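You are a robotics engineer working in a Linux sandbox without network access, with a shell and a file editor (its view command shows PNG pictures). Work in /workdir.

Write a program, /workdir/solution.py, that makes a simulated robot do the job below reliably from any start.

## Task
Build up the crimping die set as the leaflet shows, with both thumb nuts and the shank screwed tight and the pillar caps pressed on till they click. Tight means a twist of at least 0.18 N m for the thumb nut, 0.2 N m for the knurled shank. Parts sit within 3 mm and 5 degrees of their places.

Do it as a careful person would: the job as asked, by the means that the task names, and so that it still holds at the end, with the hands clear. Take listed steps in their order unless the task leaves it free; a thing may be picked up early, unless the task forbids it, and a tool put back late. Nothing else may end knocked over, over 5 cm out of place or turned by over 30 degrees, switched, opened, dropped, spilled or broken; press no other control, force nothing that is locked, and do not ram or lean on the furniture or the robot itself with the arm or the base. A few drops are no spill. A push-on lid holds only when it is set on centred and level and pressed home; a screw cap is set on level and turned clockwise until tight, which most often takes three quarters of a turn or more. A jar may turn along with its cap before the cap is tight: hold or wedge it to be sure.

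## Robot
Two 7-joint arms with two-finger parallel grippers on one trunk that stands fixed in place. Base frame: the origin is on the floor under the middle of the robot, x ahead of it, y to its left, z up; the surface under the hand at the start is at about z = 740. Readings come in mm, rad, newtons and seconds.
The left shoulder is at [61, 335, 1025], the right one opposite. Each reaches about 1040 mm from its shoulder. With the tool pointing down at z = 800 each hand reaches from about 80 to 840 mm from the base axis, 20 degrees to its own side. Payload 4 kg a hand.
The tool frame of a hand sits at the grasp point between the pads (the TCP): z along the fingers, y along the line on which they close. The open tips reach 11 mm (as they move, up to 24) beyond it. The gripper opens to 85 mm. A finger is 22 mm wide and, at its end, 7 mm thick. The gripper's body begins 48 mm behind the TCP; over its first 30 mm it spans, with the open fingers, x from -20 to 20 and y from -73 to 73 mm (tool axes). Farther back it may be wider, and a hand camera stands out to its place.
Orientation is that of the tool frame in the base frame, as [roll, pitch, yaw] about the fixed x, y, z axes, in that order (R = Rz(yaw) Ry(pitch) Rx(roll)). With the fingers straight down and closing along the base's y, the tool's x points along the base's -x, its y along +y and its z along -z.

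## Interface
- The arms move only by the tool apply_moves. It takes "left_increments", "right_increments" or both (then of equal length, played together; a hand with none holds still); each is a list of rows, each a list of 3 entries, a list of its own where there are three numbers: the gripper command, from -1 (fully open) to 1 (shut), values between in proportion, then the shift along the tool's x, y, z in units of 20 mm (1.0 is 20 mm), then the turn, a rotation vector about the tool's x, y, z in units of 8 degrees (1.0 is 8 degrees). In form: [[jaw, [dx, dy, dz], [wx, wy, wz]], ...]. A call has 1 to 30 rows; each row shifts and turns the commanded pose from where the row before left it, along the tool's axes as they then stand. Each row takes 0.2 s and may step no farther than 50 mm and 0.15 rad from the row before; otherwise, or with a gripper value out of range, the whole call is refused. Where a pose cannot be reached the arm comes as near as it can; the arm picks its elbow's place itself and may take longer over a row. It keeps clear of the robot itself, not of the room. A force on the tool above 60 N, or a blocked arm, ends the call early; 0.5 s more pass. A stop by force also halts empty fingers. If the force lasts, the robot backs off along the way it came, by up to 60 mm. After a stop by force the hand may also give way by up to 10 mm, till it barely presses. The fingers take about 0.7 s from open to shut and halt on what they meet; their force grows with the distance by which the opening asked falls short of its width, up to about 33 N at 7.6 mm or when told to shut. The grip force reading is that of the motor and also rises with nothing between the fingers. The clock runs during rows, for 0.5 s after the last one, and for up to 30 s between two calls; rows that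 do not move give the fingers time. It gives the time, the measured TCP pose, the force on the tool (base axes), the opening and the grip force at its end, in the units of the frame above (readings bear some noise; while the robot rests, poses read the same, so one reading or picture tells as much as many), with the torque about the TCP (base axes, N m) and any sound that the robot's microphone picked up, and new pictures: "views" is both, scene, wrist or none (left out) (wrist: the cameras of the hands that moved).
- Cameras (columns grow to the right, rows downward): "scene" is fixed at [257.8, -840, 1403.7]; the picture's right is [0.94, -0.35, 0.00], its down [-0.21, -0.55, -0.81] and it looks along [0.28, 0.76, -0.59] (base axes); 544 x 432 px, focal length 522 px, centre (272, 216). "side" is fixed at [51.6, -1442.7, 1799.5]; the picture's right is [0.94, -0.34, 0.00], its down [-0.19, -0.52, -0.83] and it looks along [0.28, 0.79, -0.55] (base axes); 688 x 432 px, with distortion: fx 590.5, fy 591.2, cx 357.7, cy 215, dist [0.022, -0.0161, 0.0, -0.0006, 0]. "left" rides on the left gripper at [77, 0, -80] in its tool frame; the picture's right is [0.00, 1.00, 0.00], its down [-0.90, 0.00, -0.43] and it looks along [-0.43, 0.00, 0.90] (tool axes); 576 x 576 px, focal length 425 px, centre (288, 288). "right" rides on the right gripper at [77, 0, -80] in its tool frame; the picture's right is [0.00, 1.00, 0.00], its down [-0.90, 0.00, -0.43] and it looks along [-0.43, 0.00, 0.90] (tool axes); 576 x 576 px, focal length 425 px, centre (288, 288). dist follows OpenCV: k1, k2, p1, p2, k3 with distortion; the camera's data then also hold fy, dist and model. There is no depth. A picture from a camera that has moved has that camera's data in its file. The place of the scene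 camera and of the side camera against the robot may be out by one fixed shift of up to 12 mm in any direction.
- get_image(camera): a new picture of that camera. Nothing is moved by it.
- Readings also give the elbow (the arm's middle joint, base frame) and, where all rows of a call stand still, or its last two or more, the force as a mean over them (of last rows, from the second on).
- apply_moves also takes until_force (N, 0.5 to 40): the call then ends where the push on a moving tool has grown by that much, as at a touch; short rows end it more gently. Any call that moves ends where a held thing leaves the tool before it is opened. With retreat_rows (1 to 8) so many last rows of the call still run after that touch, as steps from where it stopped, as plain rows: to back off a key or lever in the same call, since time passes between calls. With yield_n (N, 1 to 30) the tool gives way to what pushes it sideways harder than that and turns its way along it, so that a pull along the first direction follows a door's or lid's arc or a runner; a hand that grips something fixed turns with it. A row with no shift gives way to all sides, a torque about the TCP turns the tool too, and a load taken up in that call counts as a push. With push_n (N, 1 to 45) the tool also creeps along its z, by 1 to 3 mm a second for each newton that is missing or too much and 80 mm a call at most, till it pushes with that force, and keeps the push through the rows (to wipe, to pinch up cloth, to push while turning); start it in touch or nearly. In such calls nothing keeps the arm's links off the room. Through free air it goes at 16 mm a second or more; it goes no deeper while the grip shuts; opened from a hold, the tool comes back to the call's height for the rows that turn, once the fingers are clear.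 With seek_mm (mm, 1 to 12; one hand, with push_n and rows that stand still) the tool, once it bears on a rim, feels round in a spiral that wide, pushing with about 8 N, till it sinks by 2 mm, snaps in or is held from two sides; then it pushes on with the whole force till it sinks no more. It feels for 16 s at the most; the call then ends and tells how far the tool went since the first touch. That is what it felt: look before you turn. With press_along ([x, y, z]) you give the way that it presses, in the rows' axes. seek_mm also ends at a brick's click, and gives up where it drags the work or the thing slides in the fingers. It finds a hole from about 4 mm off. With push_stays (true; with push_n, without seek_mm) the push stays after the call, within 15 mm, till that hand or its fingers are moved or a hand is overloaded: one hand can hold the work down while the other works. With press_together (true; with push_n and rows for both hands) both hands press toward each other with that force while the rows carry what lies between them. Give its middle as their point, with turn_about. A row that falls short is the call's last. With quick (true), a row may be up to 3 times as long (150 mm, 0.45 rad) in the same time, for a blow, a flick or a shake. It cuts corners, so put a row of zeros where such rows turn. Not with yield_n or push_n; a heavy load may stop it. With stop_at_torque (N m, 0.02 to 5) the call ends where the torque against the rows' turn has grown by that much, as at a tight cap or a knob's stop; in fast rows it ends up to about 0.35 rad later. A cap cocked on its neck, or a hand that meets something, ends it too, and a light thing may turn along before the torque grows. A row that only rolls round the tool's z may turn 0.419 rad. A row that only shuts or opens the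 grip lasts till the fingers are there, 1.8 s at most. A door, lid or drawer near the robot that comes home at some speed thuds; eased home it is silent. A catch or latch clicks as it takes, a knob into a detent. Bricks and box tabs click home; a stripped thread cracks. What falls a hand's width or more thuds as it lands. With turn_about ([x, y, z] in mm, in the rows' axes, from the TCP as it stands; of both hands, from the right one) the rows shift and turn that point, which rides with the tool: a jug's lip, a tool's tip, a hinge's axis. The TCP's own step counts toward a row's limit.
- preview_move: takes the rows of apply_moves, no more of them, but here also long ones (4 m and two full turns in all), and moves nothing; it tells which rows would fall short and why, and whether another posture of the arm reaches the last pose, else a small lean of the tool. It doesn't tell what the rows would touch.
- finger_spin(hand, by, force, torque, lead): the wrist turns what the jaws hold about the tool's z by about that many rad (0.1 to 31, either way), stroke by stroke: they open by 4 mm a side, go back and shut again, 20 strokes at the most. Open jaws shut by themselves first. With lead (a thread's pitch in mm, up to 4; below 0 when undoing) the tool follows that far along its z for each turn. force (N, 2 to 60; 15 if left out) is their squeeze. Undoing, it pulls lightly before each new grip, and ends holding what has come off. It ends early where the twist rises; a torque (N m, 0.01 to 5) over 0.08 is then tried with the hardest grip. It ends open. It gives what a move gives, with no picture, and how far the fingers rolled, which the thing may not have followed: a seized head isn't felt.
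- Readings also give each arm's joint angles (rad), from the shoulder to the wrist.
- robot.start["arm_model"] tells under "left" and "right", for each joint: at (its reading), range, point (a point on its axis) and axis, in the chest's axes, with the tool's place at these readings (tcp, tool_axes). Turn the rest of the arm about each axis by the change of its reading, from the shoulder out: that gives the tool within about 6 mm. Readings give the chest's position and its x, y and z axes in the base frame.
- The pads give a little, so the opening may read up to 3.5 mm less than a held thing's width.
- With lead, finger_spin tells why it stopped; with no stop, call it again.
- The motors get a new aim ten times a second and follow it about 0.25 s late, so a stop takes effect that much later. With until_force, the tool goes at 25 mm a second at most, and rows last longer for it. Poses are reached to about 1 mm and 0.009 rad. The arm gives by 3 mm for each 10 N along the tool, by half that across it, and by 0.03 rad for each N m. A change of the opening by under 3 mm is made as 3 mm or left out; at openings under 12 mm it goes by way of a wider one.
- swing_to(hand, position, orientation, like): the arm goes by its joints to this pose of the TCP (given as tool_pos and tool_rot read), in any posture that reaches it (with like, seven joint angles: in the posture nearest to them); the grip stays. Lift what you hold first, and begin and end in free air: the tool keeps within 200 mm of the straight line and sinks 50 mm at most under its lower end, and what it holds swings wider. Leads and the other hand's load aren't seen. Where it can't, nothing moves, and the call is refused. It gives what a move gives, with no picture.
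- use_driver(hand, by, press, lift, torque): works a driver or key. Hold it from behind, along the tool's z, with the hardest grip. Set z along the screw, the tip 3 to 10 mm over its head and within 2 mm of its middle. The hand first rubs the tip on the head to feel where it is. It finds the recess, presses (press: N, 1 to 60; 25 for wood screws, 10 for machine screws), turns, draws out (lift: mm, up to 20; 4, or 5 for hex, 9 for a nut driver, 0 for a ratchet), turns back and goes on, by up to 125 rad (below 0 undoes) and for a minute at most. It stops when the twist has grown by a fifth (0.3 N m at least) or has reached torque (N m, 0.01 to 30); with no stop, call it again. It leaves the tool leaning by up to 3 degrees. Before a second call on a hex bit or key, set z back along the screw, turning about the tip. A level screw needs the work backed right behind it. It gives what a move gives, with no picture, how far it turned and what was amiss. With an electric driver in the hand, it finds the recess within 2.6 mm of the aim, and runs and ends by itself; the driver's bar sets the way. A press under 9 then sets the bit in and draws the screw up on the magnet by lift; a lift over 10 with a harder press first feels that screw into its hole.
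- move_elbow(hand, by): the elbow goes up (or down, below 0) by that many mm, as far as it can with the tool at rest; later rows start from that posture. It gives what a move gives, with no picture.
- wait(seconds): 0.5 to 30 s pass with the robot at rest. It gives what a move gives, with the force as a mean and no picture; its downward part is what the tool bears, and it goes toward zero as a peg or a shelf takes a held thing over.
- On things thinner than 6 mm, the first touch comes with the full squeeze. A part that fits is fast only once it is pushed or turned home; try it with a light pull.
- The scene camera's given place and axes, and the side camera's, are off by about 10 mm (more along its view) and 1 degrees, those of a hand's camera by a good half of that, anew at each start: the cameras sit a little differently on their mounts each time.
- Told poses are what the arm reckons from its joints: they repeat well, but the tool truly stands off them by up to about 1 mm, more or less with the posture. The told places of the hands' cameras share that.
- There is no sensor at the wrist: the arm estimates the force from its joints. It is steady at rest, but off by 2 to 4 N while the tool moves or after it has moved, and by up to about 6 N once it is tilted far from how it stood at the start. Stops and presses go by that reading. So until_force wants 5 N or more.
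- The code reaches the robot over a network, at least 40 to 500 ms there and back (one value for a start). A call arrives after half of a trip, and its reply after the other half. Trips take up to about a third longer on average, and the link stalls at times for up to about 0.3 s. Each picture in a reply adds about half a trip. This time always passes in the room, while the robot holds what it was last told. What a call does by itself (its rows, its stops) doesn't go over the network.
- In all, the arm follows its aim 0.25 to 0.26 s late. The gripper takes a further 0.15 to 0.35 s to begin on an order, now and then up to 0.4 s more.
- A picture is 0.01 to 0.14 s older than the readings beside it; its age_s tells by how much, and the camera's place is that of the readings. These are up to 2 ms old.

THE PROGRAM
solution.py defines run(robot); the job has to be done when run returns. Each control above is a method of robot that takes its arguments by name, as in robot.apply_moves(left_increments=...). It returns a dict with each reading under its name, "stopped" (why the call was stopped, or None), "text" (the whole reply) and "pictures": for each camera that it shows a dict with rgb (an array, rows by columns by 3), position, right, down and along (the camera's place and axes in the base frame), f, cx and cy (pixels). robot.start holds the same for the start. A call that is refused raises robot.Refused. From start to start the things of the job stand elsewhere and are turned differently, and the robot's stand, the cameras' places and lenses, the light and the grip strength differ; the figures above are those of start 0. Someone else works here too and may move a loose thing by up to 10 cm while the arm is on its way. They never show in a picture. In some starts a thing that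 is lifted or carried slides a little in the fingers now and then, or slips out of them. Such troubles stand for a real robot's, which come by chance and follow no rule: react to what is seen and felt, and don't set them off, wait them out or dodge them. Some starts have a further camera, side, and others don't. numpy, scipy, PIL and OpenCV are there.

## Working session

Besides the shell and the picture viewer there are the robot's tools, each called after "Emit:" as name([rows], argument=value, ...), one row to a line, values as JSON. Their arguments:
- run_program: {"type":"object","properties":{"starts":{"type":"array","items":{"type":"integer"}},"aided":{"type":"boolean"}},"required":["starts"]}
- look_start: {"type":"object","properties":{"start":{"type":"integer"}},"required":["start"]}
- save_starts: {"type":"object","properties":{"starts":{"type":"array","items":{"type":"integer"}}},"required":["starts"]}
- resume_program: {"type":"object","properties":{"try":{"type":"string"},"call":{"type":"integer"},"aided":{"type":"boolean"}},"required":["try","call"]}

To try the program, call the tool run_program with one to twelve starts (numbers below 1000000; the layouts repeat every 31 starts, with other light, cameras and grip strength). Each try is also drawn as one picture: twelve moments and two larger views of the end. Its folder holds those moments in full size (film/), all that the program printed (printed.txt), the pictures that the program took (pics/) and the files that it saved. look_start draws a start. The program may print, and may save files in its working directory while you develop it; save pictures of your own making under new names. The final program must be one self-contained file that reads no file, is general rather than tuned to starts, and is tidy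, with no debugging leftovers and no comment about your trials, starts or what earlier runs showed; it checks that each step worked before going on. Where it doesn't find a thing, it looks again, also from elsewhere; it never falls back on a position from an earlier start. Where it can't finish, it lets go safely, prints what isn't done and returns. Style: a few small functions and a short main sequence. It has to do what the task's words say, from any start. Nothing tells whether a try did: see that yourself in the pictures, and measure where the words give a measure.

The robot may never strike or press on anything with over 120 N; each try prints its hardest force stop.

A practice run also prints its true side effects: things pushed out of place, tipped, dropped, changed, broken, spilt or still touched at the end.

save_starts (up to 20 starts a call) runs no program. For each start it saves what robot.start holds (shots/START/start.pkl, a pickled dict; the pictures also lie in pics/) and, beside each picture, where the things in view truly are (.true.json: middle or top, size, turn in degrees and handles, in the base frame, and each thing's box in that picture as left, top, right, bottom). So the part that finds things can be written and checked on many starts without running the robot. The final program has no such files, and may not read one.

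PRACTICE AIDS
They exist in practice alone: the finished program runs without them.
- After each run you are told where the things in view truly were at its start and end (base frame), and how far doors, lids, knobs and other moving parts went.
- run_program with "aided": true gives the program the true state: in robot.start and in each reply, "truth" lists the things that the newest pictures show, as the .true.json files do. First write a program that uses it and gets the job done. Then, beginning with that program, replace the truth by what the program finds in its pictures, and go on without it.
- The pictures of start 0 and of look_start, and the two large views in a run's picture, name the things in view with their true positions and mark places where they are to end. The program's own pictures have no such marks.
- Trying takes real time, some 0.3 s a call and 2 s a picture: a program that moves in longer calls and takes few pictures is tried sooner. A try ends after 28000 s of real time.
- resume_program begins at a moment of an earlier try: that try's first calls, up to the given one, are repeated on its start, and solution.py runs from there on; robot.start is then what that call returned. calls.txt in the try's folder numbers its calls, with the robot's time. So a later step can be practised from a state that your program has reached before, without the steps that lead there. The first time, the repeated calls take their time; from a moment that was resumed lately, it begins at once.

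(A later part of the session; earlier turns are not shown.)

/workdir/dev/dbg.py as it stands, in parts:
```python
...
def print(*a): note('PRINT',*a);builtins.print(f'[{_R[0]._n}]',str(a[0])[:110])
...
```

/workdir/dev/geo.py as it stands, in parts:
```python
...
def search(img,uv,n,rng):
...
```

Emit:
run_program(starts=[1,3,5,6,8,10,11,12,14,15,17,20], aided=true)

```text
start 1: the program ran to its end; ended at 1729 s after 941 calls; force stops 0; side effects: none; picture: runs/017_start1/film.png
truly, at the start (base frame, mm): brass strip guide middle [621.0, 277.0, 745.0], turned 130.0 degrees; punch plate middle [667.0, -435.0, 763.0], turned 74.0 degrees; backing plate middle [564.0, -222.0, 745.0], turned 60.0 degrees; grooved anvil middle [708.0, 10.0, 751.0], turned -153.0 degrees; blue die spring middle [480.0, 207.0, 762.0], turned 70.0 degrees; curling punch middle [756.0, -283.0, 763.0], turned -155.0 degrees; grooved anvil middle [543.0, 387.0, 751.0], turned 174.0 degrees; blue die spring middle [777.0, 116.0, 762.0], turned -104.0 degrees; curling punch middle [534.0, -78.0, 763.0], turned -148.0 degrees; thumb nut middle [487.0, -15.0, 747.0], turned -16.0 degrees; red pillar cap middle [459.0, -71.0, 749.0], turned -148.0 degrees; thumb nut middle [688.0, 451.0, 747.0], turned 167.0 degrees; red pillar cap middle [569.0, -334.0, 749.0], turned 80.0 degrees; knurled shank middle [724.0, 120.0, 756.0], turned -118.0 degrees
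truly, at the end (base frame, mm): brass strip guide middle [585.0, 50.0, 765.0], turned 90.0 degrees; punch plate middle [635.0, 50.0, 828.0], turned 90.0 degrees; backing plate middle [634.0, 51.0, 834.0], turned 90.0 degrees; grooved anvil middle [635.0, 28.0, 763.0], turned -89.0 degrees; blue die spring middle [636.0, -20.0, 782.0], turned 82.0 degrees; curling punch middle [635.0, 29.0, 806.0], turned -66.0 degrees; grooved anvil middle [635.0, 73.0, 763.0], turned 90.0 degrees; blue die spring middle [636.0, 121.0, 782.0], turned -104.0 degrees; curling punch middle [635.0, 73.0, 806.0], turned 2.0 degrees; thumb nut middle [585.0, 10.0, 777.0], turned -33.0 degrees; red pillar cap middle [635.0, 120.0, 833.0], turned 165.0 degrees; thumb nut middle [585.0, 90.0, 777.0], turned 125.0 degrees; red pillar cap middle [635.0, -20.0, 832.0], turned 169.0 degrees; knurled shank middle [635.0, 51.0, 855.0], turned -168.0 degrees
[488] stopped in row 8 (left hand): the held thing left the tool; the commanded pose is now the measured one; lookin
[941] The die set is built.

start 3: the program ran to its end; ended at 1795 s after 1010 calls; force stops 0; side effects: none; picture: runs/017_start3/film.png
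truly, at the start (base frame, mm): brass strip guide middle [529.0, 15.0, 745.0], turned 97.0 degrees; punch plate middle [403.0, 159.0, 763.0], turned 106.0 degrees; backing plate middle [588.0, -148.0, 745.0], turned -11.0 degrees; grooved anvil middle [554.0, 302.0, 751.0], turned -145.0 degrees; blue die spring middle [520.0, 106.0, 762.0], turned -109.0 degrees; curling punch middle [752.0, -155.0, 763.0], turned 40.0 degrees; grooved anvil middle [831.0, 410.0, 751.0], turned 75.0 degrees; blue die spring middle [708.0, 218.0, 762.0], turned -170.0 degrees; curling punch middle [673.0, 156.0, 763.0], turned -156.0 degrees; thumb nut middle [551.0, 245.0, 747.0], turned -60.0 degrees; red pillar cap middle [594.0, -71.0, 749.0], turned 45.0 degrees; thumb nut middle [730.0, 391.0, 747.0], turned -47.0 degrees; red pillar cap middle [432.0, -52.0, 749.0], turned 134.0 degrees; knurled shank middle [615.0, 253.0, 756.0], turned -150.0 degrees
truly, at the end (base frame, mm): brass strip guide middle [586.0, 101.0, 765.0], turned 90.0 degrees; punch plate middle [634.0, 100.0, 828.0], turned 90.0 degrees; backing plate middle [588.0, -148.0, 745.0], turned -11.0 degrees; grooved anvil middle [635.0, 122.0, 763.0], turned 90.0 degrees; blue die spring middle [635.0, 171.0, 782.0], turned -91.0 degrees; curling punch middle [752.0, -155.0, 763.0], turned 40.0 degrees; grooved anvil middle [635.0, 79.0, 763.0], turned 90.0 degrees; blue die spring middle [636.0, 30.0, 782.0], turned 173.0 degrees; curling punch middle [673.0, 156.0, 763.0], turned -156.0 degrees; thumb nut middle [585.0, 140.0, 777.0], turned -77.0 degrees; red pillar cap middle [594.0, -71.0, 749.0], turned 45.0 degrees; thumb nut middle [585.0, 60.0, 777.0], turned -108.0 degrees; red pillar cap middle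 [432.0, -52.0, 749.0], turned 134.0 degrees; knurled shank middle [615.0, 253.0, 756.0], turned -150.0 degrees; crimping die set leaflet middle [912.0, 105.0, 873.0], turned -90.0 degrees
[119] the grooved anvil is not where it was expected; looking again
[642] the curling punch is not where it was expected; looking again
[703] the curling punch is not where it was expected; looking again
[764] the curling punch is not where it was expected; looking again
[826] the curling punch is not where it was expected; looking again
[888] the curling punch is not where it was expected; looking again
[949] the curling punch is not where it was expected; looking again
[1010] Stopped: the curling punch is not where it was expected. Not done: curling punch, curling punch, backing plate

start 5: the program ran to its end; ended at 1586 s after 839 calls; force stops 0; side effects: none; picture: runs/017_start5/film.png
truly, at the start (base frame, mm): brass strip guide middle [727.0, 136.0, 745.0], turned -26.0 degrees; punch plate middle [504.0, -254.0, 763.0], turned 60.0 degrees; backing plate middle [540.0, -404.0, 745.0], turned -2.0 degrees; grooved anvil middle [478.0, -127.0, 751.0], turned -50.0 degrees; blue die spring middle [489.0, -73.0, 762.0], turned -65.0 degrees; curling punch middle [736.0, 17.0, 763.0], turned -75.0 degrees; grooved anvil middle [627.0, 199.0, 751.0], turned -94.0 degrees; blue die spring middle [438.0, 21.0, 762.0], turned -164.0 degrees; curling punch middle [527.0, -123.0, 763.0], turned 79.0 degrees; thumb nut middle [772.0, 333.0, 747.0], turned 52.0 degrees; red pillar cap middle [632.0, -344.0, 749.0], turned -42.0 degrees; thumb nut middle [637.0, 265.0, 747.0], turned 43.0 degrees; red pillar cap middle [703.0, -451.0, 749.0], turned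 -173.0 degrees; knurled shank middle [704.0, 263.0, 756.0], turned -106.0 degrees
truly, at the end (base frame, mm): brass strip guide middle [586.0, -51.0, 765.0], turned -90.0 degrees; punch plate middle [635.0, -50.0, 828.0], turned 90.0 degrees; backing plate middle [634.0, -50.0, 834.0], turned 90.0 degrees; grooved anvil middle [636.0, -28.0, 763.0], turned -90.0 degrees; blue die spring middle [635.0, 21.0, 782.0], turned -52.0 degrees; curling punch middle [634.0, -72.0, 806.0], turned -135.0 degrees; grooved anvil middle [635.0, -72.0, 763.0], turned 90.0 degrees; blue die spring middle [636.0, -120.0, 782.0], turned 173.0 degrees; curling punch middle [635.0, -29.0, 806.0], turned 158.0 degrees; thumb nut middle [585.0, -90.0, 777.0], turned -66.0 degrees; red pillar cap middle [635.0, 20.0, 832.0], turned 48.0 degrees; thumb nut middle [585.0, -10.0, 777.0], turned 16.0 degrees; red pillar cap middle [635.0, -120.0, 832.0], turned -68.0 degrees; knurled shank middle [635.0, -50.0, 855.0], turned -165.0 degrees
[839] The die set is built.

start 6: the program ran to its end; ended at 2940 s after 1425 calls; force stops 0; side effects: none; picture: runs/017_start6/film.png
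truly, at the start (base frame, mm): brass strip guide middle [709.0, 317.0, 745.0], turned -4.0 degrees; punch plate middle [383.0, -258.0, 763.0], turned -163.0 degrees; backing plate middle [696.0, -433.0, 745.0], turned -151.0 degrees; grooved anvil middle [652.0, 218.0, 751.0], turned 167.0 degrees; blue die spring middle [741.0, 41.0, 762.0], turned -178.0 degrees; curling punch middle [476.0, -116.0, 763.0], turned -64.0 degrees; grooved anvil middle [676.0, 391.0, 751.0], turned 119.0 degrees; blue die spring middle [342.0, 373.0, 762.0], turned 78.0 degrees; curling punch middle [526.0, -372.0, 763.0], turned 117.0 degrees; thumb nut middle [449.0, 241.0, 747.0], turned -67.0 degrees; red pillar cap middle [520.0, 29.0, 749.0], turned 129.0 degrees; thumb nut middle [540.0, 196.0, 747.0], turned -124.0 degrees; red pillar cap middle [712.0, -41.0, 749.0], turned 40.0 degrees; knurled shank middle [407.0, 183.0, 756.0], turned -120.0 degrees
truly, at the end (base frame, mm): brass strip guide middle [709.0, 317.0, 745.0], turned -4.0 degrees; punch plate middle [383.0, -258.0, 763.0], turned -163.0 degrees; backing plate middle [696.0, -433.0, 745.0], turned -151.0 degrees; grooved anvil middle [591.0, 16.0, 771.0], turned -168.0 degrees; blue die spring middle [741.0, 41.0, 762.0], turned -178.0 degrees; curling punch middle [476.0, -116.0, 763.0], turned -64.0 degrees; grooved anvil middle [634.0, 22.0, 763.0], turned 90.0 degrees; blue die spring middle [342.0, 373.0, 762.0], turned 78.0 degrees; curling punch middle [526.0, -372.0, 763.0], turned 117.0 degrees; thumb nut middle [449.0, 241.0, 747.0], turned -67.0 degrees; red pillar cap middle [520.0, 29.0, 749.0], turned 129.0 degrees; thumb nut middle [540.0, 196.0, 747.0], turned -124.0 degrees; red pillar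 cap middle [712.0, -41.0, 749.0], turned 40.0 degrees; knurled shank middle [407.0, 183.0, 756.0], turned -120.0 degrees
[98] stopped in row 19 (left hand): the held thing left the tool; the commanded pose is now the measured one; looki
[274] the grooved anvil is not where it was expected; looking again
[507] no grooved anvil was found; looking again
[666] no grooved anvil was found; looking again
[813] no grooved anvil was found; looking again
[959] no grooved anvil was found; looking again
[1106] no grooved anvil was found; looking again
[1264] no grooved anvil was found; looking again
[1425] Stopped: no grooved anvil was found. Not done: grooved anvil, brass strip guide, thumb nut, thumb nut, blue di

start 8: the program ran to its end; ended at 2200 s after 1102 calls; force stops 0; side effects: none; picture: runs/017_start8/film.png
truly, at the start (base frame, mm): brass strip guide middle [723.0, 275.0, 745.0], turned -86.0 degrees; punch plate middle [788.0, -324.0, 763.0], turned 165.0 degrees; backing plate middle [403.0, 25.0, 745.0], turned -41.0 degrees; grooved anvil middle [542.0, 420.0, 751.0], turned 152.0 degrees; blue die spring middle [737.0, 66.0, 762.0], turned -146.0 degrees; curling punch middle [656.0, -103.0, 763.0], turned -1.0 degrees; grooved anvil middle [535.0, 234.0, 751.0], turned 72.0 degrees; blue die spring middle [529.0, 334.0, 762.0], turned -10.0 degrees; curling punch middle [653.0, -218.0, 763.0], turned -112.0 degrees; thumb nut middle [621.0, 261.0, 747.0], turned 124.0 degrees; red pillar cap middle [716.0, 3.0, 749.0], turned 139.0 degrees; thumb nut middle [611.0, 366.0, 747.0], turned 108.0 degrees; red pillar cap middle [549.0, -129.0, 749.0], turned -103.0 degrees; knurled shank middle [734.0, 152.0, 756.0], turned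 -110.0 degrees
truly, at the end (base frame, mm): brass strip guide middle [584.0, 50.0, 765.0], turned -90.0 degrees; punch plate middle [635.0, 50.0, 828.0], turned -90.0 degrees; backing plate middle [636.0, 49.0, 834.0], turned -90.0 degrees; grooved anvil middle [635.0, 72.0, 763.0], turned 90.0 degrees; blue die spring middle [635.0, -20.0, 782.0], turned -160.0 degrees; curling punch middle [635.0, 28.0, 806.0], turned -90.0 degrees; grooved anvil middle [636.0, 29.0, 763.0], turned 90.0 degrees; blue die spring middle [636.0, 120.0, 782.0], turned -27.0 degrees; curling punch middle [635.0, 72.0, 806.0], turned -38.0 degrees; thumb nut middle [585.0, 10.0, 777.0], turned 71.0 degrees; red pillar cap middle [716.0, 3.0, 749.0], turned 139.0 degrees; thumb nut middle [585.0, 90.0, 777.0], turned 90.0 degrees; red pillar cap middle [635.0, 120.0, 832.0], turned -145.0 degrees; knurled shank middle [635.0, 50.0, 855.0], turned -153.0 degrees
[850] no red pillar cap can be taken where it lies; looking again
[890] no red pillar cap can be taken where it lies; looking again
[930] no red pillar cap can be taken where it lies; looking again
[970] no red pillar cap can be taken where it lies; looking again
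[1022] no red pillar cap can be taken where it lies; looking again
[1062] no red pillar cap can be taken where it lies; looking again
[1102] Stopped: no red pillar cap can be taken where it lies. Not done: red pillar cap.

start 10: the program ran to its end; ended at 1843 s after 1069 calls; force stops 0; side effects: none; picture: runs/017_start10/film.png
truly, at the start (base frame, mm): brass strip guide middle [630.0, 101.0, 745.0], turned 86.0 degrees; punch plate middle [650.0, -466.0, 763.0], turned 137.0 degrees; backing plate middle [566.0, -243.0, 745.0], turned 112.0 degrees; grooved anvil middle [785.0, 229.0, 751.0], turned 172.0 degrees; blue die spring middle [806.0, 308.0, 762.0], turned -12.0 degrees; curling punch middle [686.0, -299.0, 763.0], turned -80.0 degrees; grooved anvil middle [443.0, -46.0, 751.0], turned -104.0 degrees; blue die spring middle [835.0, 93.0, 762.0], turned 132.0 degrees; curling punch middle [609.0, -111.0, 763.0], turned -158.0 degrees; thumb nut middle [528.0, 164.0, 747.0], turned -119.0 degrees; red pillar cap middle [628.0, -252.0, 749.0], turned 91.0 degrees; thumb nut middle [563.0, -1.0, 747.0], turned -14.0 degrees; red pillar cap middle [552.0, -340.0, 749.0], turned 139.0 degrees; knurled shank middle [686.0, 252.0, 756.0], turned 27.0 degrees
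truly, at the end (base frame, mm): brass strip guide middle [419.0, 1.0, 745.0], turned 150.0 degrees; punch plate middle [650.0, -466.0, 763.0], turned 137.0 degrees; backing plate middle [566.0, -243.0, 745.0], turned 112.0 degrees; grooved anvil middle [686.0, -122.0, 763.0], turned -90.0 degrees; blue die spring middle [806.0, 308.0, 762.0], turned -12.0 degrees; curling punch middle [686.0, -299.0, 763.0], turned -80.0 degrees; grooved anvil middle [686.0, -78.0, 763.0], turned 90.0 degrees; blue die spring middle [835.0, 93.0, 762.0], turned 132.0 degrees; curling punch middle [609.0, -111.0, 763.0], turned -158.0 degrees; thumb nut middle [528.0, 164.0, 747.0], turned -119.0 degrees; red pillar cap middle [628.0, -252.0, 749.0], turned 91.0 degrees; thumb nut middle [563.0, -1.0, 747.0], turned -14.0 degrees; red pillar cap middle [552.0, -340.0, 749.0], turned 139.0 degrees; knurled shank middle [686.0, 252.0, 756.0], turned 27.0 degrees
[98] stopped in row 9 (right hand): the held thing left the tool; the commanded pose is now the measured one; looki
[287] stopped in row 4 (left hand): the held thing left the tool; the commanded pose is now the measured one; lookin
[354] stopped in row 6 (left hand): the held thing left the tool; the commanded pose is now the measured one; lookin
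[437] the brass strip guide is not where it was expected; looking again
[601] the brass strip guide could not be brought within reach of its place; looking again
[753] the brass strip guide could not be brought within reach of its place; looking again
[919] the brass strip guide could not be brought within reach of its place; looking again
[1069] Stopped: the brass strip guide could not be brought within reach of its place. Not done: brass strip guide, th

start 11: the program ran to its end; ended at 1240 s after 721 calls; force stops 0; side effects: none; picture: runs/017_start11/film.png
truly, at the start (base frame, mm): brass strip guide middle [532.0, 197.0, 745.0], turned 12.0 degrees; punch plate middle [695.0, -499.0, 763.0], turned -35.0 degrees; backing plate middle [371.0, -144.0, 745.0], turned -129.0 degrees; grooved anvil middle [689.0, 247.0, 751.0], turned -70.0 degrees; blue die spring middle [652.0, 120.0, 762.0], turned 152.0 degrees; curling punch middle [612.0, -352.0, 763.0], turned -16.0 degrees; grooved anvil middle [716.0, -44.0, 751.0], turned -79.0 degrees; blue die spring middle [621.0, 177.0, 762.0], turned -85.0 degrees; curling punch middle [597.0, -215.0, 763.0], turned -47.0 degrees; thumb nut middle [693.0, 61.0, 747.0], turned -77.0 degrees; red pillar cap middle [668.0, -212.0, 749.0], turned -164.0 degrees; thumb nut middle [545.0, 145.0, 747.0], turned 100.0 degrees; red pillar cap middle [662.0, -273.0, 749.0], turned 31.0 degrees; knurled shank middle [588.0, 302.0, 756.0], turned -163.0 degrees
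truly, at the end (base frame, mm): brass strip guide middle [586.0, -50.0, 765.0], turned -90.0 degrees; punch plate middle [635.0, -50.0, 828.0], turned 90.0 degrees; backing plate middle [635.0, -49.0, 834.0], turned -90.0 degrees; grooved anvil middle [634.0, -28.0, 763.0], turned -90.0 degrees; blue die spring middle [635.0, -120.0, 782.0], turned 112.0 degrees; curling punch middle [635.0, -28.0, 806.0], turned 90.0 degrees; grooved anvil middle [636.0, -71.0, 763.0], turned -90.0 degrees; blue die spring middle [635.0, 20.0, 782.0], turned -98.0 degrees; curling punch middle [635.0, -72.0, 806.0], turned -136.0 degrees; thumb nut middle [585.0, -90.0, 777.0], turned -142.0 degrees; red pillar cap middle [668.0, -212.0, 749.0], turned -164.0 degrees; thumb nut middle [585.0, -10.0, 777.0], turned 87.0 degrees; red pillar cap middle [662.0, -273.0, 749.0], turned 31.0 degrees; knurled shank middle [417.0, -2.0, 756.0], turned 48.0 degrees
[643] stopped in row 5 (left hand): the held thing left the tool; the commanded pose is now the measured one; lookin
[720] Stopped: it found no way there; nothing moved. Not done: knurled shank, red pillar cap, red pillar cap.

start 12: the program ran to its end; ended at 1534 s after 844 calls; force stops 0; side effects: none; picture: runs/017_start12/film.png
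truly, at the start (base frame, mm): brass strip guide middle [311.0, 291.0, 745.0], turned 75.0 degrees; punch plate middle [491.0, -161.0, 763.0], turned 46.0 degrees; backing plate middle [508.0, -373.0, 745.0], turned -123.0 degrees; grooved anvil middle [488.0, 41.0, 751.0], turned 122.0 degrees; blue die spring middle [690.0, 30.0, 762.0], turned 45.0 degrees; curling punch middle [649.0, -114.0, 763.0], turned -56.0 degrees; grooved anvil middle [464.0, 297.0, 751.0], turned -100.0 degrees; blue die spring middle [725.0, 427.0, 762.0], turned 15.0 degrees; curling punch middle [625.0, -321.0, 763.0], turned 32.0 degrees; thumb nut middle [526.0, 92.0, 747.0], turned -48.0 degrees; red pillar cap middle [701.0, -78.0, 749.0], turned 120.0 degrees; thumb nut middle [764.0, 256.0, 747.0], turned -41.0 degrees; red pillar cap middle [621.0, -178.0, 749.0], turned 112.0 degrees; knurled shank middle [670.0, 227.0, 756.0], turned 144.0 degrees
truly, at the end (base frame, mm): brass strip guide middle [586.0, 51.0, 765.0], turned 90.0 degrees; punch plate middle [635.0, 51.0, 828.0], turned 90.0 degrees; backing plate middle [636.0, 51.0, 834.0], turned -90.0 degrees; grooved anvil middle [636.0, 73.0, 763.0], turned 90.0 degrees; blue die spring middle [636.0, -20.0, 782.0], turned 37.0 degrees; curling punch middle [635.0, 29.0, 806.0], turned -146.0 degrees; grooved anvil middle [635.0, 28.0, 763.0], turned -89.0 degrees; blue die spring middle [636.0, 121.0, 782.0], turned -14.0 degrees; curling punch middle [636.0, 73.0, 806.0], turned 121.0 degrees; thumb nut middle [585.0, 90.0, 777.0], turned -46.0 degrees; red pillar cap middle [635.0, -20.0, 832.0], turned -150.0 degrees; thumb nut middle [585.0, 10.0, 777.0], turned -91.0 degrees; red pillar cap middle [635.0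, 120.0, 832.0], turned -173.0 degrees; knurled shank middle [635.0, 51.0, 855.0], turned 110.0 degrees
[844] The die set is built.

start 14: the program ran to its end; ended at 2124 s after 983 calls; force stops 0; side effects: none; picture: runs/017_start14/film.png
truly, at the start (base frame, mm): brass strip guide middle [535.0, 82.0, 745.0], turned 6.0 degrees; punch plate middle [706.0, -419.0, 763.0], turned 25.0 degrees; backing plate middle [474.0, -22.0, 745.0], turned 36.0 degrees; grooved anvil middle [755.0, 126.0, 751.0], turned 81.0 degrees; blue die spring middle [709.0, 7.0, 762.0], turned -35.0 degrees; curling punch middle [703.0, -51.0, 763.0], turned 7.0 degrees; grooved anvil middle [438.0, 124.0, 751.0], turned 24.0 degrees; blue die spring middle [465.0, 236.0, 762.0], turned 35.0 degrees; curling punch middle [446.0, -100.0, 763.0], turned -15.0 degrees; thumb nut middle [610.0, 344.0, 747.0], turned 41.0 degrees; red pillar cap middle [747.0, -69.0, 749.0], turned -87.0 degrees; thumb nut middle [570.0, 136.0, 747.0], turned 60.0 degrees; red pillar cap middle [520.0, -310.0, 749.0], turned 174.0 degrees; knurled shank middle [736.0, 283.0, 756.0], turned -47.0 degrees
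truly, at the end (base frame, mm): brass strip guide middle [585.0, -50.0, 765.0], turned -90.0 degrees; punch plate middle [635.0, -50.0, 828.0], turned 90.0 degrees; backing plate middle [634.0, -50.0, 834.0], turned 90.0 degrees; grooved anvil middle [635.0, -72.0, 763.0], turned 90.0 degrees; blue die spring middle [636.0, -120.0, 782.0], turned -52.0 degrees; curling punch middle [635.0, -71.0, 806.0], turned -99.0 degrees; grooved anvil middle [635.0, -28.0, 763.0], turned -89.0 degrees; blue die spring middle [635.0, 20.0, 782.0], turned 21.0 degrees; curling punch middle [635.0, -28.0, 806.0], turned 60.0 degrees; thumb nut middle [585.0, -10.0, 777.0], turned 5.0 degrees; red pillar cap middle [635.0, -120.0, 832.0], turned 168.0 degrees; thumb nut middle [585.0, -90.0, 777.0], turned 2.0 degrees; red pillar cap middle [635.0, 20.0, 832.0], turned -99.0 degrees; knurled shank middle [635.0, -50.0, 855.0], turned -93.0 degrees
[186] the brass strip guide is not where it was expected; looking again
[983] The die set is built.

start 15: the program ran to its end; ended at 1828 s after 835 calls; force stops 0; side effects: none; picture: runs/017_start15/film.png
truly, at the start (base frame, mm): brass strip guide middle [581.0, 36.0, 745.0], turned -5.0 degrees; punch plate middle [471.0, -242.0, 763.0], turned -110.0 degrees; backing plate middle [587.0, -325.0, 745.0], turned 130.0 degrees; grooved anvil middle [517.0, -36.0, 751.0], turned 88.0 degrees; blue die spring middle [477.0, 274.0, 762.0], turned -169.0 degrees; curling punch middle [723.0, -202.0, 763.0], turned 17.0 degrees; grooved anvil middle [631.0, 144.0, 751.0], turned 49.0 degrees; blue die spring middle [511.0, 215.0, 762.0], turned -115.0 degrees; curling punch middle [751.0, -99.0,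 763.0], turned -1.0 degrees; thumb nut middle [671.0, 207.0, 747.0], turned -65.0 degrees; red pillar cap middle [744.0, -421.0, 749.0], turned -169.0 degrees; thumb nut middle [714.0, 146.0, 747.0], turned -160.0 degrees; red pillar cap middle [665.0, -509.0, 749.0], turned -84.0 degrees; knurled shank middle [402.0, 34.0, 756.0], turned -125.0 degrees
truly, at the end (base frame, mm): brass strip guide middle [585.0, -99.0, 765.0], turned 90.0 degrees; punch plate middle [635.0, -100.0, 828.0], turned -90.0 degrees; backing plate middle [636.0, -99.0, 834.0], turned -90.0 degrees; grooved anvil middle [635.0, -77.0, 763.0], turned -90.0 degrees; blue die spring middle [635.0, -170.0, 782.0], turned 146.0 degrees; curling punch middle [635.0, -78.0, 806.0], turned 108.0 degrees; grooved anvil middle [636.0, -122.0, 763.0], turned 90.0 degrees; blue die spring middle [634.0, -30.0, 782.0], turned -123.0 degrees; curling punch middle [635.0, -122.0, 806.0], turned -107.0 degrees; thumb nut middle [585.0, -60.0, 777.0], turned -72.0 degrees; red pillar cap middle [635.0, -170.0, 833.0], turned -64.0 degrees; thumb nut middle [585.0, -140.0, 777.0], turned 138.0 degrees; red pillar cap middle [635.0, -30.0, 832.0], turned 20.0 degrees; knurled shank middle [635.0, -100.0, 855.0], turned -175.0 degrees
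[835] The die set is built.

start 17: the program ran to its end; ended at 858 s after 411 calls; force stops 0; side effects: none; picture: runs/017_start17/film.png
truly, at the start (base frame, mm): brass strip guide middle [770.0, -126.0, 745.0], turned 80.0 degrees; punch plate middle [425.0, -252.0, 763.0], turned -87.0 degrees; backing plate middle [785.0, -397.0, 745.0], turned 85.0 degrees; grooved anvil middle [709.0, 271.0, 751.0], turned -74.0 degrees; blue die spring middle [722.0, 4.0, 762.0], turned -13.0 degrees; curling punch middle [713.0, -130.0, 763.0], turned 92.0 degrees; grooved anvil middle [414.0, 53.0, 751.0], turned -178.0 degrees; blue die spring middle [514.0, 136.0, 762.0], turned 44.0 degrees; curling punch middle [437.0, -137.0, 763.0], turned -66.0 degrees; thumb nut middle [576.0, 112.0, 747.0], turned 60.0 degrees; red pillar cap middle [531.0, -429.0, 749.0], turned -100.0 degrees; thumb nut middle [514.0, 411.0, 747.0], turned 77.0 degrees; red pillar cap middle [638.0, -275.0, 749.0], turned 62.0 degrees; knurled shank middle [577.0, 231.0, 756.0], turned -81.0 degrees
truly, at the end (base frame, mm): brass strip guide middle [770.0, -126.0, 745.0], turned 80.0 degrees; punch plate middle [425.0, -252.0, 763.0], turned -87.0 degrees; backing plate middle [785.0, -397.0, 745.0], turned 85.0 degrees; grooved anvil middle [636.0, -72.0, 763.0], turned 90.0 degrees; blue die spring middle [722.0, 4.0, 762.0], turned -13.0 degrees; curling punch middle [713.0, -130.0, 763.0], turned 92.0 degrees; grooved anvil middle [635.0, -28.0, 763.0], turned 89.0 degrees; blue die spring middle [514.0, 136.0, 762.0], turned 44.0 degrees; curling punch middle [437.0, -137.0, 763.0], turned -66.0 degrees; thumb nut middle [576.0, 112.0, 747.0],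 turned 60.0 degrees; red pillar cap middle [531.0, -429.0, 749.0], turned -100.0 degrees; thumb nut middle [514.0, 411.0, 747.0], turned 77.0 degrees; red pillar cap middle [638.0, -275.0, 749.0], turned 62.0 degrees; knurled shank middle [577.0, 231.0, 756.0], turned -81.0 degrees
[142] no brass strip guide can be taken where it lies; looking again
[182] no brass strip guide can be taken where it lies; looking again
[249] no brass strip guide can be taken where it lies; looking again
[289] no brass strip guide can be taken where it lies; looking again
[329] no brass strip guide can be taken where it lies; looking again
[369] no brass strip guide can be taken where it lies; looking again
[411] Stopped: no brass strip guide can be taken where it lies. Not done: brass strip guide, thumb nut, thumb nut, b

start 20: the program ran to its end; ended at 1978 s after 896 calls; force stops 0; side effects: none; picture: runs/017_start20/film.png
truly, at the start (base frame, mm): brass strip guide middle [658.0, 252.0, 745.0], turned -128.0 degrees; punch plate middle [439.0, -218.0, 763.0], turned -14.0 degrees; backing plate middle [748.0, -107.0, 745.0], turned 151.0 degrees; grooved anvil middle [631.0, 169.0, 751.0], turned 78.0 degrees; blue die spring middle [580.0, 149.0, 762.0], turned -108.0 degrees; curling punch middle [498.0, 25.0, 763.0], turned -2.0 degrees; grooved anvil middle [542.0, 82.0, 751.0], turned -152.0 degrees; blue die spring middle [724.0, 14.0, 762.0], turned 162.0 degrees; curling punch middle [653.0, -340.0, 763.0], turned 75.0 degrees; thumb nut middle [582.0, 427.0, 747.0], turned -39.0 degrees; red pillar cap middle [778.0, -231.0, 749.0], turned -53.0 degrees; thumb nut middle [637.0, 111.0, 747.0], turned -74.0 degrees; red pillar cap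 middle [741.0, -358.0, 749.0], turned -167.0 degrees; knurled shank middle [745.0, 327.0, 756.0], turned 86.0 degrees
truly, at the end (base frame, mm): brass strip guide middle [585.0, -50.0, 765.0], turned 90.0 degrees; punch plate middle [635.0, -50.0, 828.0], turned 90.0 degrees; backing plate middle [636.0, -50.0, 834.0], turned -90.0 degrees; grooved anvil middle [636.0, -72.0, 763.0], turned -90.0 degrees; blue die spring middle [636.0, 20.0, 782.0], turned -124.0 degrees; curling punch middle [635.0, -73.0, 806.0], turned -123.0 degrees; grooved anvil middle [634.0, -27.0, 763.0], turned 90.0 degrees; blue die spring middle [636.0, -120.0, 782.0], turned 128.0 degrees; curling punch middle [636.0, -28.0, 806.0], turned -180.0 degrees; thumb nut middle [585.0, -10.0, 777.0], turned -93.0 degrees; red pillar cap middle [635.0, -120.0, 832.0], turned -160.0 degrees; thumb nut middle [585.0, -90.0, 777.0], turned -113.0 degrees; red pillar cap middle [635.0, 20.0, 832.0], turned -78.0 degrees; knurled shank middle [635.0, -50.0, 855.0], turned 30.0 degrees
[506] stopped in row 5 (right hand): the held thing left the tool; the commanded pose is now the measured one; looki
[896] The die set is built.
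```

```bash
cd /workdir/dev; cat > tl.py <<'E'
import re,sys,glob,numpy as np
for f in sorted(glob.glob(f'/workdir/runs/{sys.argv[1]}/log.txt')):
    mv='';n=0
    for l in open(f):
        if '== MOVE' in l: mv=re.sub(r'\[.*?\]','',l.split('MOVE')[1].split('->')[1])[:26].strip();n+=1
        m=re.match(r'\[(\d+)\] hold \[(.*?)\] (\S+) (\S+) (?:TRUE \[(.*?)\] tilt (\d+))?',l)
        if m:
            e=np.array(m[2].split(),float);t=np.array((m[5] or '0 0 0').split(),float)
            if abs(t).max()>1.9 or int(m[6] or 0)>2 or abs(e[:3]).max()>1.9 or abs(e[4])>2.5: print(f.split('/')[-2][4:],mv,re.sub(r' +',' ',l.strip()))
        elif re.search('SLID|sought|miss |left the tool',l): print(f.split('/')[-2][4:],mv,re.sub(r' +',' ',l.strip())[:80])
E
python3 tl.py '017*'
```

```text
start1 anvil FIT left tilt 0 twi [107] miss 2.52
start1 anvil FIT right tilt 10 t [137] hold [-0.35 0.08 0.3 -0.01 -0.12 0.06] 0.76 0.82 TRUE [-2.2 -1.5 0.5] tilt 0 30.1
start1 anvil FIT right tilt 10 t [140] hold [-0.23 0.14 0.44 -0. 0.16 0.04] 0.77 0.78 TRUE [-2.3 -1.1 0.1] tilt 0 30.1
start1 anvil FIT right tilt 10 t [144] sought -0.19 [ 0.75 -0.49 -0.19 0.24 -0.11 -0.15] stopped in row 22 (right
start1 anvil FIT right tilt 10 t [146] hold [-1.21 0.19 1.54 -0.02 1.33 0.08] 0.8 0.82 TRUE [-2.1 -0.6 0.9] tilt 0 30.1
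start1 nut FIT left tilt 0 twist [330] miss 2.91
start1 spring FIT left tilt 0 tw [488] PRINT stopped in row 8 (left hand): the held thing left the tool; the comm
start1 spring FIT left tilt 10 t [558] miss 2.53
start1 spring STAGE right tilt 4 [587] miss 3.08
start1 spring FIT right tilt 0 t [611] miss 3.11
start1 puncP FIT right tilt 0 tw [648] miss 3.83
start1 backP FIT right tilt 0 tw [739] sought -0.1 [ 1.46 0.1 -0.1 0. -0.06 -0.1 ] stopped in row 15 (right hand)
start10  [26] miss 3.24
start10 anvil FIT right tilt 0 tw [98] PRINT stopped in row 9 (right hand): the held thing left the tool; the comm
start10 anvil FIT right tilt 0 tw [145] miss 2.53
start10 guide STAGE left tilt 0 t [287] PRINT stopped in row 4 (left hand): the held thing left the tool; the comm
start10 guide STAGE left tilt 0 t [354] PRINT stopped in row 6 (left hand): the held thing left the tool; the comm
start10 guide STAGE left tilt 0 t [494] miss 3.5
start10 guide STAGE left tilt 0 t [594] miss 2.97
start10 guide STAGE left tilt 0 t [668] miss 3.47
start10 guide STAGE left tilt 0 t [679] SLID
start10 guide STAGE left tilt 0 t [750] miss 2.71
start10 guide STAGE left tilt 0 t [820] miss 2.87
start10 guide STAGE left tilt 0 t [857] miss 2.58
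start10 guide STAGE left tilt 0 t [1018] hold [-0.19 0.19 -3.35 -0. 0.56 -0.02] 0.42 0.94 TRUE [-1. -0.8 -2.8] tilt 0 19.9
start10 guide STAGE left tilt 0 t [1018] SLID
start11  [32] miss 3.15
start11  [55] miss 2.78
start11 guide FIT left tilt 0 twi [151] miss 3.64
start11 nut FIT left tilt 0 twist [319] miss 3.14
start11 spring FIT left tilt 0 tw [479] miss 2.63
start11 puncP FIT right tilt 0 tw [535] hold [-0.54 0.15 -5.57 0.01 -0.14 -0.02] 0.38 0.92 TRUE [ 0.5 0.7 -6. ] tilt 0 44.0
start11 puncP FIT right tilt 0 tw [535] SLID
start11 shank FIT left tilt 0 twi [643] PRINT stopped in row 5 (left hand): the held thing left the tool; the comm
start11 shank STAGE left tilt 45 [712] hold [-0.01 -0.25 0.24 0. -0. 0. ] 0.62 0.67 TRUE [-0.3 1.5 0.3] tilt 174 26.4
start12  [54] miss 2.62
start12 anvil FIT left tilt 0 twi [105] miss 2.93
start12 nut FIT left tilt 0 twist [202] sought -0.2 [ 0.36 0. 5.8 0. -0.17 -0.05] stopped in row 12 (left hand): i
start12 nut FIT left tilt 0 twist [334] miss 3.82
start12 spring FIT left tilt 0 tw [482] miss 3.15
start12 spring FIT left tilt 0 tw [511] miss 3.31
start12 puncP FIT left tilt 0 twi [540] miss 3.85
start12 cap FIT right tilt 10 twi [783] miss 2.59
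start14 anvil FIT right tilt 0 tw [102] miss 2.68
start14 guide FIT left tilt 0 twi [267] miss 2.91
start15  [13] miss 2.92
start15  [39] miss 2.77
start15 anvil FIT right tilt 0 tw [119] hold [-0.17 0.2 0.59 -0. -2.76 -0.01] 0.73 0.81 TRUE [-0.4 -0.1 0.9] tilt 0 30.0
start15 nut FIT left tilt 0 twist [339] miss 2.75
start17  [74] miss 3.28
start17 anvil FIT left tilt 0 twi [96] miss 2.53
start17 anvil FIT left tilt 0 twi [125] miss 3.08
start17 anvil FIT left tilt 0 twi [379] miss 2.61
start17 anvil FIT left tilt 0 twi [386] miss 2.54
start20  [26] miss 2.75
start20 anvil FIT right tilt 0 tw [105] sought 0.2 [ 0.67 1. 0.2 0.3 -0.11 -0.45] stopped in row 23 (right hand): 
start20 guide FIT left tilt 0 twi [155] hold [-0.26 -0.77 -1.96 0.04 0.19 0.13] 0.32 0.95 TRUE [ 0.1 0.2 -1.4] tilt 0 20.0
start20 guide FIT left tilt 0 twi [155] SLID
start20 spring FIT right tilt 10 [506] PRINT stopped in row 5 (right hand): the held thing left the tool; the com
start20 punch FIT right tilt 0 tw [625] miss 2.94
start20 punch FIT right tilt 0 tw [628] hold [ 0. 0.19 0.8 0. -0. -0. ] 0.55 0.6 TRUE [0.7 0.5 0.2] tilt 3 15.2
start20 punch FIT right tilt 0 tw [631] hold [ 0. 0.21 1.2 -0. -0. -0. ] 0.53 0.59 TRUE [0.7 0.1 0.5] tilt 3 14.8
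start20 backP FIT right tilt 10 t [672] miss 3.45
start20 cap FIT right tilt 0 twis [835] miss 2.63
start3 anvil FIT left tilt 0 twi [95] miss 2.71
start3 anvil FIT left tilt 0 twi [105] hold [ 0.05 0.22 0.64 0. -2.96 -0. ] 0.73 0.8 TRUE [-0.4 0.3 0.6] tilt 0 30.0
start3 anvil STAGE left tilt 20 [151] miss 3.07
start3 anvil STAGE left tilt 30 [177] miss 3.29
start3 anvil STAGE left tilt 30 [189] hold [-0.24 0.28 -0.31 -0.01 -2.65 0.01] 0.69 0.92 TRUE [-0.9 0.5 1. ] tilt 1 20.0
start3 anvil FIT left tilt 0 twi [201] miss 2.8
start3 nut FIT left tilt 0 twist [273] sought -0.22 [ 0.15 0.04 5.78 -0.23 0.92 0.37] stopped in row 25 (left han
start3 nut FIT left tilt 0 twist [416] miss 2.58
start3 nut FIT left tilt 0 twist [423] sought -0.17 [-0.28 0.08 5.83 -0.11 1.2 0.1 ] stopped in row 25 (left hand
start3 punch FIT left tilt 0 twi [793] miss 2.6
start3 punch FIT left tilt 0 twi [883] miss 2.72
start5 anvil FIT left tilt 0 twi [111] hold [-0.21 0.13 -2.08 0.01 -0.19 -0.07] 0.27 0.85 TRUE [-0.3 -0.2 -1.6] tilt 0 30.0
start5 anvil FIT left tilt 0 twi [111] SLID
start5 anvil FIT left tilt 0 twi [139] hold [ 0.14 -0.34 -2.61 -0. -0.93 0.02] 0.28 0.87 TRUE [ 0.3 0.2 -2.8] tilt 0 30.0
start5 anvil FIT left tilt 0 twi [139] SLID
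start5 shank FIT left tilt 0 twi [643] miss 2.96
start5 cap FIT right tilt 0 twis [814] miss 3.15
start6  [3] miss 2.65
start6 anvil FIT left tilt 0 twi [98] PRINT stopped in row 19 (left hand): the held thing left the tool; the comm
start6 anvil FIT left tilt 0 twi [258] miss 8.09
start6 anvil FIT left tilt 0 twi [259] miss 7.41
start6 anvil FIT left tilt 0 twi [261] hold [-0.63 -0.41 1.38 0.03 2.13 -0.09] 0.52 0.72 TRUE [-0.4 -0.1 1. ] tilt 4 30.4
start6 anvil FIT left tilt 0 twi [261] SLID
start6 anvil FIT left tilt 0 twi [262] miss 12.48
start6 anvil FIT left tilt 0 twi [263] miss 11.91
start6 anvil FIT left tilt 0 twi [264] miss 24.14
start6 anvil FIT left tilt 0 twi [267] hold [-0.77 -0.02 -4.9 -0.01 24.71 -0.08] 0.16 0.47 TRUE [-15.8 0.1 13.8] tilt 55 29.6
start6 anvil FIT left tilt 0 twi [267] SLID
start6 anvil FIT left tilt 0 twi [358] miss 2.5
start6 anvil FIT left tilt 0 twi [472] miss 2.51
start6 anvil FIT left tilt 0 twi [1040] miss 2.57
start6 anvil FIT left tilt 0 twi [1360] miss 2.55
start8  [54] miss 2.76
start8 anvil FIT left tilt 0 twi [149] miss 2.52
start8 guide FIT left tilt 0 twi [204] miss 2.89
start8 shank FIT left tilt 0 twi [701] miss 3.35
```

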